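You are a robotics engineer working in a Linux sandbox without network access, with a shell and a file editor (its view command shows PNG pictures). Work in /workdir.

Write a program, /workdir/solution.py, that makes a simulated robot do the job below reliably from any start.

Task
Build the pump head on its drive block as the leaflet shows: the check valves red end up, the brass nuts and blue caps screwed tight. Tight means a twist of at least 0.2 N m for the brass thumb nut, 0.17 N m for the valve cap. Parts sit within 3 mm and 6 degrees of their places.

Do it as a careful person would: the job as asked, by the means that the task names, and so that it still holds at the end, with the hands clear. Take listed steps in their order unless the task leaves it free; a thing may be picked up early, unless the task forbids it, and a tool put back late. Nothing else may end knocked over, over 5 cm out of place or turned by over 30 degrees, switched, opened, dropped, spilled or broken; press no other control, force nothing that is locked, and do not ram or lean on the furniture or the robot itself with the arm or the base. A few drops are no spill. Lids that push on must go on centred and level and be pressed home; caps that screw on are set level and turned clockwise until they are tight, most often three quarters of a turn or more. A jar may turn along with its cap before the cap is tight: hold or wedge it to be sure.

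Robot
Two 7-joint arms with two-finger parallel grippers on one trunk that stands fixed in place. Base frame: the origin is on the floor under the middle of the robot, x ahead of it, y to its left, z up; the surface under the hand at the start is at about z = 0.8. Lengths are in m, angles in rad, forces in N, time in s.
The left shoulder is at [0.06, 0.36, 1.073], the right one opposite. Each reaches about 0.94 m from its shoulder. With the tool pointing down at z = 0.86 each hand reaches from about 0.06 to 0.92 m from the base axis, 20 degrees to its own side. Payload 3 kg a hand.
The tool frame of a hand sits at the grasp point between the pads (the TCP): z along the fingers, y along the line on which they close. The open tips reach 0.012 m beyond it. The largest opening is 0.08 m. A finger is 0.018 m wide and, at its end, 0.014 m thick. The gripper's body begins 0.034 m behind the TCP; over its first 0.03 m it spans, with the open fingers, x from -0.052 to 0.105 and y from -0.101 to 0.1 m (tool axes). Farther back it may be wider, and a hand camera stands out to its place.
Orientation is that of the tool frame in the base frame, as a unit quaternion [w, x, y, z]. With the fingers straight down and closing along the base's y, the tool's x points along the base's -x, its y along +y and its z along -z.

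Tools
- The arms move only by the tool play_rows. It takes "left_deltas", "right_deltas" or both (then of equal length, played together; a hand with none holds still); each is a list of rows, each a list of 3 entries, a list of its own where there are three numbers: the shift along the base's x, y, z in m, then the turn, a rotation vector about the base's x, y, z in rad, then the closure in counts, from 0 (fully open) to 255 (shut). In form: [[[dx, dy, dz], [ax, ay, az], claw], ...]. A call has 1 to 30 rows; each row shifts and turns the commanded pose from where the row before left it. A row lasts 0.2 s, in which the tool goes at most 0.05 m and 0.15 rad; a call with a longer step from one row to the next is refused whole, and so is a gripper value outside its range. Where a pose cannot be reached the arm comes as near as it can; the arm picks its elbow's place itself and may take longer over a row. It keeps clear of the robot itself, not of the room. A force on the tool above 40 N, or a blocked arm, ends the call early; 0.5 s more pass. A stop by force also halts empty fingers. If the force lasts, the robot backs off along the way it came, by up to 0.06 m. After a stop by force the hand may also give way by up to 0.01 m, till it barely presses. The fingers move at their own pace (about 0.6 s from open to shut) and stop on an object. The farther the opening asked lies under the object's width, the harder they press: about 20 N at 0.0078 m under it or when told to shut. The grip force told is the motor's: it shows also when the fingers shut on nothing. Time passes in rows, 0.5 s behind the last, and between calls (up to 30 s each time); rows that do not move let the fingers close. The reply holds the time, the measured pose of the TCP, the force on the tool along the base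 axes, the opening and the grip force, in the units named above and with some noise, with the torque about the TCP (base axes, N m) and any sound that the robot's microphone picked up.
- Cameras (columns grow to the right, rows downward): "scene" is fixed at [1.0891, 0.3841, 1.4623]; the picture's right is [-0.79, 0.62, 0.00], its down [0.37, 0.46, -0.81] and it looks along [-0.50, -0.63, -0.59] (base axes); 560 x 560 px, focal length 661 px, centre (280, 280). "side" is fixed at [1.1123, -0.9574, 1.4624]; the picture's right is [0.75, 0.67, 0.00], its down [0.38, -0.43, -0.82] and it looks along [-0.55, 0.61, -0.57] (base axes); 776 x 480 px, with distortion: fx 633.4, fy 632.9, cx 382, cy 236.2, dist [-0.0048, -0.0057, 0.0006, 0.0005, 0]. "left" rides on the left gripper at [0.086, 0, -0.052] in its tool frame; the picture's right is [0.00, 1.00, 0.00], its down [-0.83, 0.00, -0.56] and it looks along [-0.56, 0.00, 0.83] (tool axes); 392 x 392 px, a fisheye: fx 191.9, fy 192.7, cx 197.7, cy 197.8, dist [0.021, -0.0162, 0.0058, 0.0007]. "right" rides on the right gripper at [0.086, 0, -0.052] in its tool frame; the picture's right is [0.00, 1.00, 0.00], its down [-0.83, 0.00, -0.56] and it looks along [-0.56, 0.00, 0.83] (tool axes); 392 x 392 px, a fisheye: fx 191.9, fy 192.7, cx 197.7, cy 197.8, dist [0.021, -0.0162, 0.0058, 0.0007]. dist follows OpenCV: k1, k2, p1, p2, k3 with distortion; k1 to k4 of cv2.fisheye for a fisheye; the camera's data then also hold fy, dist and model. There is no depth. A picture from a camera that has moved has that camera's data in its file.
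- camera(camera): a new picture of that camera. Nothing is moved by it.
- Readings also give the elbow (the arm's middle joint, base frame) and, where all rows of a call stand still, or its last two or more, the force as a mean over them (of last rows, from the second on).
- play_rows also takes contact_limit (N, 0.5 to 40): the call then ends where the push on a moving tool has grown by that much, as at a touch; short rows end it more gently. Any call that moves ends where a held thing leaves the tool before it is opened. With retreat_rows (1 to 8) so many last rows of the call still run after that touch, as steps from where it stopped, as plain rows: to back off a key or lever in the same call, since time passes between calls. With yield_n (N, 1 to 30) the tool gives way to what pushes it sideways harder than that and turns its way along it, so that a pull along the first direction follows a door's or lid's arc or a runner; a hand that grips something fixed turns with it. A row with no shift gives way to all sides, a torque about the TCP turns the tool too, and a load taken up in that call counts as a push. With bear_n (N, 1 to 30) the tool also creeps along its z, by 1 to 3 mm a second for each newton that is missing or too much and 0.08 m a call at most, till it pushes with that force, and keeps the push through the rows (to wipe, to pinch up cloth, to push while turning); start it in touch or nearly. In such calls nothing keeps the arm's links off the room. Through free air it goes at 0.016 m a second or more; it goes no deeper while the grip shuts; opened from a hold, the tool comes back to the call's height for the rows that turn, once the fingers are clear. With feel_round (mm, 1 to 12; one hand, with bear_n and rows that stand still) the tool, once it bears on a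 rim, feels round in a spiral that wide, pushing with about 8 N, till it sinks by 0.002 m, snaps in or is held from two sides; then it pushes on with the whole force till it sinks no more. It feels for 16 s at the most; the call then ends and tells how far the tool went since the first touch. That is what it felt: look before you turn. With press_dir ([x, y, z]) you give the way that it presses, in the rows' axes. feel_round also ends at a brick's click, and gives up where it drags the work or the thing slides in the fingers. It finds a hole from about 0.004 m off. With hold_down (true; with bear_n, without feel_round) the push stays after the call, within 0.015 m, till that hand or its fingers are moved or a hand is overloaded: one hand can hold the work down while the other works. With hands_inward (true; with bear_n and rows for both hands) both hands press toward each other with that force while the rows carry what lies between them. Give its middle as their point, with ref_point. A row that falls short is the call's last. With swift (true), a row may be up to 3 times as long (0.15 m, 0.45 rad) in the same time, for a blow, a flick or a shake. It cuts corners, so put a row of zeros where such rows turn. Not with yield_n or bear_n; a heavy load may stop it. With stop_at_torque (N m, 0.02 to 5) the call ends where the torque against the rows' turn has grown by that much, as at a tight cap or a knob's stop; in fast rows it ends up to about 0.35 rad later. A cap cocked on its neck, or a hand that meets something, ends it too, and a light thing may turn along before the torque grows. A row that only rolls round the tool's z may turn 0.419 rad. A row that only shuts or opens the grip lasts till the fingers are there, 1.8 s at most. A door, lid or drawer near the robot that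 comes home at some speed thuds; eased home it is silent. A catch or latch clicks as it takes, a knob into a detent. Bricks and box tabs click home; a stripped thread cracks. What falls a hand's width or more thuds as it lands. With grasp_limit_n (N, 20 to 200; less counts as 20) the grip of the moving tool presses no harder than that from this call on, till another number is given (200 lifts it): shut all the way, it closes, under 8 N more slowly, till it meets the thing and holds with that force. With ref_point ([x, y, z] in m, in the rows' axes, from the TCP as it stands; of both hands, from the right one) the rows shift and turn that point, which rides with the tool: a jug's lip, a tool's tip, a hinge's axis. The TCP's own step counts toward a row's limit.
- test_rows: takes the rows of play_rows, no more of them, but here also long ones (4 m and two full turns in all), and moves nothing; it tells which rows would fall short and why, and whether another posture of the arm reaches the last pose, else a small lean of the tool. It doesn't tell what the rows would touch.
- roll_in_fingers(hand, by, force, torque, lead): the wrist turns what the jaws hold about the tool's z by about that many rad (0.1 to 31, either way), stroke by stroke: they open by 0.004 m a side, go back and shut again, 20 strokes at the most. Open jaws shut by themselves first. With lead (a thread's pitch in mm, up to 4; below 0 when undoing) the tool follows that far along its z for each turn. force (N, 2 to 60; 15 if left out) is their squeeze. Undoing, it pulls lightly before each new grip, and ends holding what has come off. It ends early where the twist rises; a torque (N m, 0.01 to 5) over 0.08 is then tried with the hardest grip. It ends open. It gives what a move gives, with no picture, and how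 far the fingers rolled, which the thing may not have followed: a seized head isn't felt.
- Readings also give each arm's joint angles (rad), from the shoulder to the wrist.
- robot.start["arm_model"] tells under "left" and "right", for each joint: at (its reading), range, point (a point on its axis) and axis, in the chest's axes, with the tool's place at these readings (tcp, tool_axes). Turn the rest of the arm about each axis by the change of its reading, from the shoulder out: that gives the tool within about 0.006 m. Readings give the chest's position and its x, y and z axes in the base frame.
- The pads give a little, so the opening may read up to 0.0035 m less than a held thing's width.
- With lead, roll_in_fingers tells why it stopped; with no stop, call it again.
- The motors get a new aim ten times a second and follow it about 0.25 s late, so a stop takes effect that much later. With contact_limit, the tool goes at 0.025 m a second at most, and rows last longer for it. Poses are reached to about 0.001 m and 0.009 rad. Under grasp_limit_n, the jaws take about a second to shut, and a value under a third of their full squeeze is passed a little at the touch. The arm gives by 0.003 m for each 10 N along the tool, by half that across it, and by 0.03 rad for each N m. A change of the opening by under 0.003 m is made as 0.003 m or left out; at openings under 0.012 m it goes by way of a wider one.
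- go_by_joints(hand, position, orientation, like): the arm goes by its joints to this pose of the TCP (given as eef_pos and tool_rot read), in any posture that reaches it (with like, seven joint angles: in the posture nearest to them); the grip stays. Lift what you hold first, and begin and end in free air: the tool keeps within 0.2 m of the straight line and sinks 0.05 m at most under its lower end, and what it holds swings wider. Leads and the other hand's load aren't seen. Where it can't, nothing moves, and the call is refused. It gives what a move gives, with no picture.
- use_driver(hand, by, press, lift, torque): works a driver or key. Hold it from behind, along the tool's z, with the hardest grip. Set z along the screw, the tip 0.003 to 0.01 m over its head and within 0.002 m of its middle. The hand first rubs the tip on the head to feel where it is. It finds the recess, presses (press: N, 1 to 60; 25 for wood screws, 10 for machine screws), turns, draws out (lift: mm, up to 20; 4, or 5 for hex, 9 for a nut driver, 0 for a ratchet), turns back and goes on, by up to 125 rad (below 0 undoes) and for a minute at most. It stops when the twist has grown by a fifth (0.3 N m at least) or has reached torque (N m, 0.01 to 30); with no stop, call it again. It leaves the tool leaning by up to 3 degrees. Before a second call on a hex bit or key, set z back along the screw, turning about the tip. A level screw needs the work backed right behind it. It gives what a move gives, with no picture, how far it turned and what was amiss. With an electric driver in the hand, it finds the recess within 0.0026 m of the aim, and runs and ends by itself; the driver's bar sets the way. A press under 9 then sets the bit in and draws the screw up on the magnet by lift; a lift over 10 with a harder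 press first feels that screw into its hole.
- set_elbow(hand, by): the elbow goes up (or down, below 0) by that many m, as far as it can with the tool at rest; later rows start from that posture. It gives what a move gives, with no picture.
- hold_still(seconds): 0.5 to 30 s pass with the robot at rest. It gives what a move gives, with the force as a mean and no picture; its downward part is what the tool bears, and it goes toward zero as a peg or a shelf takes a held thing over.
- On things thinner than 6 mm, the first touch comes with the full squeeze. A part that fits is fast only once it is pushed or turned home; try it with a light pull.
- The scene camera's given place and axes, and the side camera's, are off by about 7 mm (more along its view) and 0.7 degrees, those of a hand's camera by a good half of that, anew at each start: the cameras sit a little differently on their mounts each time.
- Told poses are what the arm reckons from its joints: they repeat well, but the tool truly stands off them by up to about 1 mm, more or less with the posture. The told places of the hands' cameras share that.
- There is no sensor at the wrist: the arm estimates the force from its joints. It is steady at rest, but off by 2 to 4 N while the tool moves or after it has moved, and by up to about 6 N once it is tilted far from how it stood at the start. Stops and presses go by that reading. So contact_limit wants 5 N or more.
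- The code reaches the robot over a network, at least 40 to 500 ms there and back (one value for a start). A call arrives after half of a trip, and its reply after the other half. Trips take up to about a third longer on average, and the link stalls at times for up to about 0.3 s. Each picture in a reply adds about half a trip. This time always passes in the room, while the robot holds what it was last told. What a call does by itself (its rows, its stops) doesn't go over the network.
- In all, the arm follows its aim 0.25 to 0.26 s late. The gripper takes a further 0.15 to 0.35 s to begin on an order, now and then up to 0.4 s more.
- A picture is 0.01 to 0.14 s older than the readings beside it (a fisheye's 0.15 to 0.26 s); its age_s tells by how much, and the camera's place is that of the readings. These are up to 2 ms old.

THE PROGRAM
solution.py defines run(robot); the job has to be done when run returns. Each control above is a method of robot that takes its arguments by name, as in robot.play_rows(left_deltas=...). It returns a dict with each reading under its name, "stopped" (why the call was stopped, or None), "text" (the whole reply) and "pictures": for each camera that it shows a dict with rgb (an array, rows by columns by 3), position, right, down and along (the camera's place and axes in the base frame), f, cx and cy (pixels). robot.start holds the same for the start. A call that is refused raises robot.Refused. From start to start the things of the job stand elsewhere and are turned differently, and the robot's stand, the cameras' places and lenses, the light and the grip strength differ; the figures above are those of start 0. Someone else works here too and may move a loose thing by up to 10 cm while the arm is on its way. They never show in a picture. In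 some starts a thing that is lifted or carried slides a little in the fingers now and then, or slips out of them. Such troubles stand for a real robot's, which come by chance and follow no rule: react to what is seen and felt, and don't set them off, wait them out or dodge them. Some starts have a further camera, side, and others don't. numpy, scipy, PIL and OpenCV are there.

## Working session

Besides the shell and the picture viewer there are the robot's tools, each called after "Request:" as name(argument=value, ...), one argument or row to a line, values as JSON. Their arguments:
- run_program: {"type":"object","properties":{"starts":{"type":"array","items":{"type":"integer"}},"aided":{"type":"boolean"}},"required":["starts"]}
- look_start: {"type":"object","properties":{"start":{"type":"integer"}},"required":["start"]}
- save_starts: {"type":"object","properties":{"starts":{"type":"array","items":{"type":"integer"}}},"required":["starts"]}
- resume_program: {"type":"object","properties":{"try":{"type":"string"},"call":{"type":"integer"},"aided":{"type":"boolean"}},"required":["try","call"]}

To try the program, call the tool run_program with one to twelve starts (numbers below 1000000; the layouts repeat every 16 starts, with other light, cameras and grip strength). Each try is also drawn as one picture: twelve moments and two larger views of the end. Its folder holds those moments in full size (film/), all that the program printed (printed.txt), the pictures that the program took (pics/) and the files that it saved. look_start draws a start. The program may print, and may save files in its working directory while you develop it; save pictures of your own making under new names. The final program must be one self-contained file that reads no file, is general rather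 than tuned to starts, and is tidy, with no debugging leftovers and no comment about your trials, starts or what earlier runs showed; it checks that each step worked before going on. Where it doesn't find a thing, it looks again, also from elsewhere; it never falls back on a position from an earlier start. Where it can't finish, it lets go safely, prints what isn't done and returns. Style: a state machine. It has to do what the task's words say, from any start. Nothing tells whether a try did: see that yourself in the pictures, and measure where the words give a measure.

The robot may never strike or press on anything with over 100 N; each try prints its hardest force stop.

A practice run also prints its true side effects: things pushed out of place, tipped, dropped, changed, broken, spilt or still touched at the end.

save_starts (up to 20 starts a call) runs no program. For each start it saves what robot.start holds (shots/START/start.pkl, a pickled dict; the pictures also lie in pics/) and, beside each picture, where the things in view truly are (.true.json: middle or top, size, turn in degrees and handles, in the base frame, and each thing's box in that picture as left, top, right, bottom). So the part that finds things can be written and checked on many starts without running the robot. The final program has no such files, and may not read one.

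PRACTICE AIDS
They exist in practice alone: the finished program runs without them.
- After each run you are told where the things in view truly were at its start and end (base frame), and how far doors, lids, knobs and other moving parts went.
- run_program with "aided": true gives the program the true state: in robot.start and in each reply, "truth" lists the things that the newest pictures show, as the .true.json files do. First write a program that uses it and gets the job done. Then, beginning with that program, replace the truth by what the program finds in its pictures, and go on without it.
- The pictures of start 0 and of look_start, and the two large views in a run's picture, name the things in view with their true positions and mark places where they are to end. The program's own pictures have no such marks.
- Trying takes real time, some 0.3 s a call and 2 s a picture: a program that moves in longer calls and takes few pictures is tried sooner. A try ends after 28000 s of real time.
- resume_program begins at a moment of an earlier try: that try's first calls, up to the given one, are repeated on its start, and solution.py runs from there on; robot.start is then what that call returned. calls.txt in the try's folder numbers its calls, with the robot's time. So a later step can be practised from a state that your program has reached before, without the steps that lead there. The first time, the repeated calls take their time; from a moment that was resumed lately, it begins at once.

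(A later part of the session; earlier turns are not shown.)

Request:
run_program(
  starts=[0,2,4,5,6,8],
  aided=true,
)

```text
start 0: the program ran to its end; ended at 1590 s after 919 calls; force stops 0; side effects: none; picture: runs/040_start0/film.png
truly, at the start (base frame, m): pump drive block middle [0.619, -0.279, 0.852], turned 94.0 degrees; wash plate middle [0.785, -0.438, 0.809], turned -46.0 degrees; pump head middle [0.604, -0.436, 0.821], turned 10.0 degrees; piston middle [0.595, -0.059, 0.839], turned 89.0 degrees; piston seal middle [0.702, 0.066, 0.804], turned -74.0 degrees; check valve middle [0.745, -0.029, 0.812], turned -171.0 degrees; piston middle [0.595, -0.014, 0.839], turned 89.0 degrees; piston seal middle [0.447, -0.086, 0.804], turned -173.0 degrees; check valve middle [0.464, 0.067, 0.812], turned -112.0 degrees; link capillary middle [0.48, -0.117, 0.823], turned -107.0 degrees; brass thumb nut middle [0.68, -0.01, 0.808], turned -44.0 degrees; valve cap middle [0.731, -0.246, 0.813], turned -17.0 degrees; brass thumb nut middle [0.52, -0.225, 0.808], turned -12.0 degrees; valve cap middle [0.803, -0.079, 0.813], turned -148.0 degrees; leaflet middle [0.395, -0.581, 0.933], turned 86.0 degrees; piston holder middle [0.596, 0.016, 0.81], turned 89.0 degrees
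truly, at the end (base frame, m): pump drive block middle [0.619, -0.279, 0.852], turned 94.0 degrees; wash plate middle [0.451, 0.231, 0.809], turned 143.0 degrees; pump head middle [0.472, -0.454, 0.816], turned -91.0 degrees; piston middle [0.595, -0.059, 0.839], turned 89.0 degrees; piston seal middle [0.702, 0.066, 0.804], turned -74.0 degrees; check valve middle [0.745, -0.029, 0.812], turned -171.0 degrees; piston middle [0.595, -0.014, 0.839], turned 89.0 degrees; piston seal middle [0.445, -0.084, 0.804], turned -173.0 degrees; check valve middle [0.464, 0.067, 0.812], turned -112.0 degrees; link capillary middle [0.464, -0.101, 0.808], turned -110.0 degrees; brass thumb nut middle [0.68, -0.01, 0.808], turned -44.0 degrees; valve cap middle [0.731, -0.247, 0.813], turned -16.0 degrees; brass thumb nut middle [0.52, -0.225, 0.808], turned -12.0 degrees; valve cap middle [0.803, -0.079, 0.813], turned -148.0 degrees; leaflet middle [0.353, -0.592, 0.933], turned 95.0 degrees
107 carry: the wash plate has left the fingers
138 VERDICT wash plate ok 62s tries 1 <true [0.8 0.3 0. ] z0.8 yaw52 tilt0>
156 carry: the wash plate has left the fingers
271 VERDICT wash plate ok 274s tries 3 <true [ 0.8 -0.1  0. ] z0.8 yaw-150 tilt0>
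288 carry: the wash plate has left the fingers
393 VERDICT wash plate ok 257s tries 4 <true [ 11.4 -70.    0. ] z0.8 yaw143 tilt0>
412 carry: the pump head has left the fingers
452 set_down: the pump head has left the fingers
482 VERDICT pump head ok 170s tries 2 <true [ 1.   0.2 -0. ] z0.8 yaw27 tilt0>
499 carry: the pump head has left the fingers
511 no pump head is known
545 no pump head is known
631 no pump head is known
665 VERDICT pump head FAILED 462s tries 14 <true [-162.  -300.8  -37.1] z0.8 yaw-91 tilt90>
667 done: all parts are seated, and the nuts and caps took their twist

start 2: the program ran to its end; ended at 1588 s after 966 calls; force stops 0; side effects: none; picture: runs/040_start2/film.png
truly, at the start (base frame, m): pump drive block middle [0.662, -0.306, 0.852], turned 89.0 degrees; wash plate middle [0.944, -0.438, 0.809], turned 89.0 degrees; pump head middle [0.614, -0.616, 0.821], turned -66.0 degrees; piston middle [0.552, -0.127, 0.839], turned 97.0 degrees; piston seal middle [0.575, -0.273, 0.804], turned 159.0 degrees; check valve middle [0.79, -0.197, 0.812], turned -168.0 degrees; piston middle [0.546, -0.083, 0.839], turned 97.0 degrees; piston seal middle [0.751, -0.029, 0.804], turned 46.0 degrees; check valve middle [0.613, 0.044, 0.812], turned 151.0 degrees; link capillary middle [0.599, 0.134, 0.823], turned 13.0 degrees; brass thumb nut middle [0.767, -0.368, 0.808], turned 124.0 degrees; valve cap middle [0.816, -0.131, 0.813], turned -144.0 degrees; brass thumb nut middle [0.582, -0.451, 0.808], turned 131.0 degrees; valve cap middle [0.78, -0.444, 0.813], turned -106.0 degrees; leaflet middle [0.421, -0.482, 0.933], turned 89.0 degrees; piston holder middle [0.542, -0.053, 0.81], turned 97.0 degrees
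truly, at the end (base frame, m): pump drive block middle [0.662, -0.306, 0.852], turned 89.0 degrees; wash plate middle [0.485, -0.163, 0.809], turned -112.0 degrees; pump head middle [0.474, -0.257, 0.821], turned -1.0 degrees; piston middle [0.552, -0.127, 0.839], turned 97.0 degrees; piston seal middle [0.575, -0.273, 0.804], turned 159.0 degrees; check valve middle [0.79, -0.197, 0.812], turned -168.0 degrees; piston middle [0.546, -0.083, 0.839], turned 95.0 degrees; piston seal middle [0.751, -0.029, 0.804], turned 46.0 degrees; check valve middle [0.686, 0.255, 0.805], turned 159.0 degrees; link capillary middle [0.599, 0.134, 0.823], turned 13.0 degrees; brass thumb nut middle [0.769, -0.365, 0.808], turned 130.0 degrees; valve cap middle [0.816, -0.131, 0.813], turned -144.0 degrees; brass thumb nut middle [0.582, -0.451, 0.808], turned 131.0 degrees; valve cap middle [0.78, -0.444, 0.813], turned -106.0 degrees; leaflet middle [0.418, -0.482, 0.933], turned 89.0 degrees
162 carry: the wash plate has left the fingers
214 VERDICT wash plate ok 98s tries 5 <true [ 0.9 -0.4  0. ] z0.8 yaw140 tilt0>
234 carry: the wash plate has left the fingers
272 set_down: the wash plate has left the fingers
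302 the wash plate is not where it was
383 VERDICT wash plate ok 329s tries 5 <true [-0.5 -0.5  0. ] z0.8 yaw-72 tilt0>
401 carry: the wash plate has left the fingers
497 VERDICT wash plate ok 211s tries 4 <true [-0.1 -0.7  0. ] z0.8 yaw-103 tilt0>
515 carry: the pump head has left the fingers
554 the pump head has slid in the fingers
568 the pump head is not where it was
594 VERDICT pump head ok 197s tries 3 <true [ 0.1 -0.4 -0. ] z0.8 yaw62 tilt0>
613 carry: the pump head has left the fingers
673 the pump head is not where it was
700 VERDICT pump head ok 229s tries 3 <true [-0.1 -0.4 -0. ] z0.8 yaw57 tilt0>
721 done: all parts are seated, and the nuts and caps took their twist

start 4: the program ran to its end; ended at 1142 s after 727 calls; force stops 0; side effects: none; picture: runs/040_start4/film.png
truly, at the start (base frame, m): pump drive block middle [0.555, -0.261, 0.852], turned -91.0 degrees; wash plate middle [0.821, -0.315, 0.809], turned -161.0 degrees; pump head middle [0.654, -0.557, 0.821], turned 23.0 degrees; piston middle [0.559, -0.075, 0.839], turned 86.0 degrees; piston seal middle [0.465, -0.174, 0.804], turned -35.0 degrees; check valve middle [0.668, -0.202, 0.812], turned 37.0 degrees; piston middle [0.562, -0.03, 0.839], turned 86.0 degrees; piston seal middle [0.744, 0.087, 0.804], turned -83.0 degrees; check valve middle [0.504, 0.053, 0.812], turned 88.0 degrees; link capillary middle [0.663, 0.11, 0.823], turned -92.0 degrees; brass thumb nut middle [0.754, -0.141, 0.808], turned 75.0 degrees; valve cap middle [0.449, -0.233, 0.813], turned 165.0 degrees; brass thumb nut middle [0.832, -0.184, 0.808], turned 8.0 degrees; valve cap middle [0.475, -0.037, 0.813], turned -94.0 degrees; piston holder middle [0.564, 0.0, 0.81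], turned 86.0 degrees; leaflet middle [0.381, -0.512, 0.933], turned 90.0 degrees
truly, at the end (base frame, m): pump drive block middle [0.555, -0.261, 0.852], turned -91.0 degrees; wash plate middle [0.721, 0.012, 0.809], turned 21.0 degrees; pump head middle [0.573, 0.219, 0.821], turned -104.0 degrees; piston middle [0.559, -0.075, 0.839], turned 86.0 degrees; piston seal middle [0.465, -0.174, 0.804], turned -35.0 degrees; check valve middle [0.668, -0.202, 0.812], turned 37.0 degrees; piston middle [0.562, -0.03, 0.839], turned 86.0 degrees; piston seal middle [0.744, 0.087, 0.804], turned -83.0 degrees; check valve middle [0.504, 0.053, 0.812], turned 88.0 degrees; link capillary middle [0.663, 0.11, 0.823], turned -92.0 degrees; brass thumb nut middle [0.754, -0.141, 0.808], turned 75.0 degrees; valve cap middle [0.449, -0.233, 0.813], turned 165.0 degrees; brass thumb nut middle [0.832, -0.184, 0.808], turned 8.0 degrees; valve cap middle [0.476, -0.037, 0.813], turned -89.0 degrees; leaflet middle [0.381, -0.512, 0.933], turned 90.0 degrees
107 carry: the wash plate has left the fingers
186 VERDICT wash plate ok 159s tries 3 <true [ 0.3 -0.   0. ] z0.8 yaw159 tilt0>
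203 carry: the wash plate has left the fingers
239 VERDICT wash plate ok 84s tries 1 <true [0.  0.2 0. ] z0.8 yaw76 tilt0>
258 carry: the wash plate has left the fingers
329 VERDICT wash plate ok 149s tries 2 <true [-0.6 -0.1  0. ] z0.8 yaw21 tilt0>
348 carry: the pump head has left the fingers
402 the pump head is not where it was
430 VERDICT pump head ok 192s tries 3 <true [ 0.6  0.3 -0. ] z0.8 yaw-4 tilt0>
447 carry: the pump head has left the fingers
501 the pump head is not where it was
533 VERDICT pump head ok 213s tries 3 <true [ 0.2 -0.5 -0. ] z0.8 yaw-104 tilt0>
535 done: all parts are seated, and the nuts and caps took their twist

start 5: the program ran to its end; ended at 1475 s after 844 calls; force stops 0; side effects: none; picture: runs/040_start5/film.png
truly, at the start (base frame, m): pump drive block middle [0.67, -0.13, 0.852], turned 90.0 degrees; wash plate middle [0.809, -0.452, 0.809], turned 177.0 degrees; pump head middle [0.608, -0.398, 0.821], turned 108.0 degrees; piston middle [0.646, 0.03, 0.839], turned 91.0 degrees; piston seal middle [0.553, 0.08, 0.804], turned 142.0 degrees; check valve middle [0.772, -0.093, 0.812], turned 150.0 degrees; piston middle [0.645, 0.075, 0.839], turned 91.0 degrees; piston seal middle [0.768, 0.209, 0.804], turned 153.0 degrees; check valve middle [0.728, 0.122, 0.812], turned -152.0 degrees; link capillary middle [0.853, 0.061, 0.823], turned 71.0 degrees; brass thumb nut middle [0.553, -0.113, 0.808], turned -176.0 degrees; valve cap middle [0.787, -0.153, 0.813], turned -4.0 degrees; brass thumb nut middle [0.774, -0.005, 0.808], turned -145.0 degrees; valve cap middle [0.825, -0.073, 0.813], turned -9.0 degrees; leaflet middle [0.433, -0.417, 0.933], turned 94.0 degrees; piston holder middle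 [0.645, 0.105, 0.81], turned 91.0 degrees
truly, at the end (base frame, m): pump drive block middle [0.67, -0.13, 0.852], turned 90.0 degrees; wash plate middle [0.817, -0.288, 0.809], turned -24.0 degrees; pump head middle [0.508, 0.257, 0.821], turned 60.0 degrees; piston middle [0.646, 0.03, 0.839], turned 95.0 degrees; piston seal middle [0.551, 0.082, 0.804], turned 142.0 degrees; check valve middle [0.772, -0.093, 0.812], turned 150.0 degrees; piston middle [0.645, 0.075, 0.839], turned 91.0 degrees; piston seal middle [0.768, 0.209, 0.804], turned 153.0 degrees; check valve middle [0.728, 0.122, 0.812], turned -152.0 degrees; link capillary middle [0.853, 0.061, 0.823], turned 71.0 degrees; brass thumb nut middle [0.553, -0.113, 0.808], turned -176.0 degrees; valve cap middle [0.787, -0.153, 0.813], turned -4.0 degrees; brass thumb nut middle [0.774, -0.005, 0.808], turned -145.0 degrees; valve cap middle [0.825, -0.073, 0.813], turned -9.0 degrees; leaflet middle [0.41, -0.425, 0.933], turned 101.0 degrees
truly, parts that move: fuses drawer slides from 0 (shut) to 380 (open) mm: 0 at the start, 0 to 0 on the way, 0 at the end
105 carry: the wash plate has left the fingers
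170 VERDICT wash plate ok 132s tries 2 <true [ 0.5 -0.4  0. ] z0.8 yaw179 tilt0>
189 carry: the wash plate has left the fingers
271 VERDICT wash plate ok 174s tries 3 <true [ 0.3 -0.4  0. ] z0.8 yaw-91 tilt0>
290 carry: the wash plate has left the fingers
409 VERDICT wash plate ok 315s tries 3 <true [ 0.4 -0.4  0. ] z0.8 yaw-24 tilt0>
427 carry: the pump head has left the fingers
466 set_down: the pump head has left the fingers
497 VERDICT pump head ok 191s tries 2 <true [-0.  -0.6 -0. ] z0.8 yaw174 tilt0>
516 carry: the pump head has left the fingers
594 the pump head is not where it was
628 VERDICT pump head ok 291s tries 4 <true [-0.1 -0.7 -0. ] z0.8 yaw60 tilt0>
630 done: all parts are seated, and the nuts and caps took their twist

start 6: the program ran to its end; ended at 1119 s after 785 calls; force stops 0; side effects: none; picture: runs/040_start6/film.png
truly, at the start (base frame, m): pump drive block middle [0.724, 0.131, 0.852], turned -90.0 degrees; wash plate middle [0.763, 0.414, 0.809], turned 8.0 degrees; pump head middle [0.596, 0.345, 0.821], turned -115.0 degrees; piston middle [0.779, -0.05, 0.839], turned -90.0 degrees; piston seal middle [0.565, -0.165, 0.804], turned -60.0 degrees; check valve middle [0.58, 0.094, 0.812], turned 138.0 degrees; piston middle [0.779, -0.095, 0.839], turned -90.0 degrees; piston seal middle [0.859, -0.194, 0.804], turned -153.0 degrees; check valve middle [0.632, -0.27, 0.812], turned -57.0 degrees; link capillary middle [0.531, -0.091, 0.823], turned 158.0 degrees; brass thumb nut middle [0.448, 0.083, 0.808], turned 107.0 degrees; valve cap middle [0.816, 0.046, 0.813], turned 86.0 degrees; brass thumb nut middle [0.513, 0.136, 0.808], turned 174.0 degrees; valve cap middle [0.531, 0.046, 0.813], turned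 118.0 degrees; check valve holder middle [0.7, -0.06, 0.807], turned -90.0 degrees; piston holder middle [0.779, -0.125, 0.81], turned -90.0 degrees
truly, at the end (base frame, m): pump drive block middle [0.724, 0.131, 0.852], turned -90.0 degrees; wash plate middle [0.844, 0.354, 0.809], turned 96.0 degrees; pump head middle [0.449, -0.036, 0.821], turned -67.0 degrees; piston middle [0.779, -0.05, 0.839], turned -90.0 degrees; piston seal middle [0.565, -0.165, 0.804], turned -60.0 degrees; check valve middle [0.58, 0.094, 0.812], turned 138.0 degrees; piston middle [0.779, -0.095, 0.839], turned -90.0 degrees; piston seal middle [0.859, -0.194, 0.804], turned -153.0 degrees; check valve middle [0.632, -0.27, 0.812], turned -57.0 degrees; link capillary middle [0.485, -0.187, 0.806], turned 169.0 degrees; brass thumb nut middle [0.448, 0.083, 0.808], turned 107.0 degrees; valve cap middle [0.816, 0.046, 0.813], turned 86.0 degrees; brass thumb nut middle [0.513, 0.136, 0.808], turned 174.0 degrees; valve cap middle [0.531, 0.046, 0.813], turned 118.0 degrees
110 carry: the wash plate has left the fingers
137 VERDICT wash plate ok 48s tries 1 <true [ 0.6 -0.8  0. ] z0.8 yaw-168 tilt0>
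154 carry: the wash plate has left the fingers
185 VERDICT wash plate ok 61s tries 1 <true [ 0.5 -0.3  0. ] z0.8 yaw-137 tilt0>
202 carry: the wash plate has left the fingers
204 no wash plate is known
254 drag: the wash plate cannot be drawn nearer
265 drag: the wash plate cannot be drawn nearer
276 drag: the wash plate cannot be drawn nearer
287 drag: the wash plate cannot be drawn nearer
298 drag: the wash plate cannot be drawn nearer
309 drag: the wash plate cannot be drawn nearer
320 drag: the wash plate cannot be drawn nearer
331 drag: the wash plate cannot be drawn nearer
342 VERDICT wash plate FAILED 263s tries 12 <true [ 0.9 -0.   0. ] z0.8 yaw96 tilt180>
358 carry: the pump head has left the fingers
412 the pump head is not where it was
442 VERDICT pump head ok 194s tries 3 <true [ 0.7 -0.7 -0. ] z0.8 yaw-113 tilt0>
460 carry: the pump head has left the fingers
516 the pump head is not where it was
554 VERDICT pump head ok 232s tries 3 <true [-0.5 -0.9 -0. ] z0.8 yaw-67 tilt0>
556 done: all parts are seated, and the nuts and caps took their twist

start 8: the program ran to its end; ended at 1515 s after 1011 calls; force stops 0; side effects: none; picture: runs/040_start8/film.png
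truly, at the start (base frame, m): pump drive block middle [0.586, -0.167, 0.852], turned 53.0 degrees; wash plate middle [0.643, -0.487, 0.809], turned -42.0 degrees; pump head middle [0.816, -0.226, 0.821], turned 123.0 degrees; piston middle [0.588, 0.044, 0.839], turned 93.0 degrees; piston seal middle [0.592, -0.022, 0.804], turned 15.0 degrees; check valve middle [0.69, 0.146, 0.812], turned -27.0 degrees; piston middle [0.586, 0.089, 0.839], turned 93.0 degrees; piston seal middle [0.801, -0.102, 0.804], turned 163.0 degrees; check valve middle [0.459, 0.141, 0.812], turned 156.0 degrees; link capillary middle [0.67, 0.226, 0.823], turned -52.0 degrees; brass thumb nut middle [0.76, -0.039, 0.808], turned -146.0 degrees; valve cap middle [0.718, -0.103, 0.813], turned -85.0 degrees; brass thumb nut middle [0.84, -0.024, 0.808], turned -119.0 degrees; valve cap middle [0.782, 0.074, 0.813], turned 51.0 degrees; leaflet middle [0.365, -0.398, 0.933], turned 89.0 degrees; piston holder middle [0.584, 0.119, 0.81], turned 93.0 degrees
truly, at the end (base frame, m): pump drive block middle [0.586, -0.167, 0.852], turned 53.0 degrees; wash plate middle [0.649, -0.206, 0.838], turned -10.0 degrees; pump head middle [0.448, 0.298, 0.821], turned -106.0 degrees; piston middle [0.588, 0.044, 0.839], turned 93.0 degrees; piston seal middle [0.592, -0.022, 0.804], turned 15.0 degrees; check valve middle [0.69, 0.146, 0.812], turned -27.0 degrees; piston middle [0.586, 0.089, 0.839], turned 93.0 degrees; piston seal middle [0.801, -0.102, 0.804], turned 163.0 degrees; check valve middle [0.459, 0.141, 0.812], turned 156.0 degrees; link capillary middle [0.67, 0.226, 0.823], turned -52.0 degrees; brass thumb nut middle [0.76, -0.039, 0.808], turned -146.0 degrees; valve cap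 middle [0.718, -0.103, 0.813], turned -85.0 degrees; brass thumb nut middle [0.84, -0.024, 0.808], turned -119.0 degrees; valve cap middle [0.782, 0.074, 0.813], turned 51.0 degrees; leaflet middle [0.361, -0.397, 0.933], turned 89.0 degrees
103 carry: the wash plate has left the fingers
133 VERDICT wash plate ok 68s tries 1 <true [ 0.6 -0.   0. ] z0.8 yaw31 tilt0>
150 carry: the wash plate has left the fingers
194 drag: the wash plate cannot be drawn nearer
205 drag: the wash plate cannot be drawn nearer
216 drag: the wash plate cannot be drawn nearer
227 drag: the wash plate cannot be drawn nearer
238 drag: the wash plate cannot be drawn nearer
249 drag: the wash plate cannot be drawn nearer
260 drag: the wash plate cannot be drawn nearer
271 drag: the wash plate cannot be drawn nearer
282 drag: the wash plate cannot be drawn nearer
293 drag: the wash plate cannot be drawn nearer
304 VERDICT wash plate FAILED 330s tries 12 <true [ 0.5 -0.6 -1.1] z0.8 yaw-10 tilt23>
304 no wash plate is known
343 no wash plate is known
378 no wash plate is known
411 no wash plate is known
447 VERDICT wash plate FAILED 618s tries 12 
466 carry: the pump head has left the fingers
521 the pump head is not where it was
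555 VERDICT pump head ok 212s tries 3 <true [ 0.6 -0.4 -0. ] z0.8 yaw72 tilt0>
574 carry: the pump head has left the fingers
635 the pump head is not where it was
668 VERDICT pump head ok 232s tries 3 <true [ 0.4 -0.2 -0. ] z0.8 yaw-106 tilt0>
691 done: all parts are seated, and the nuts and caps took their twist
```

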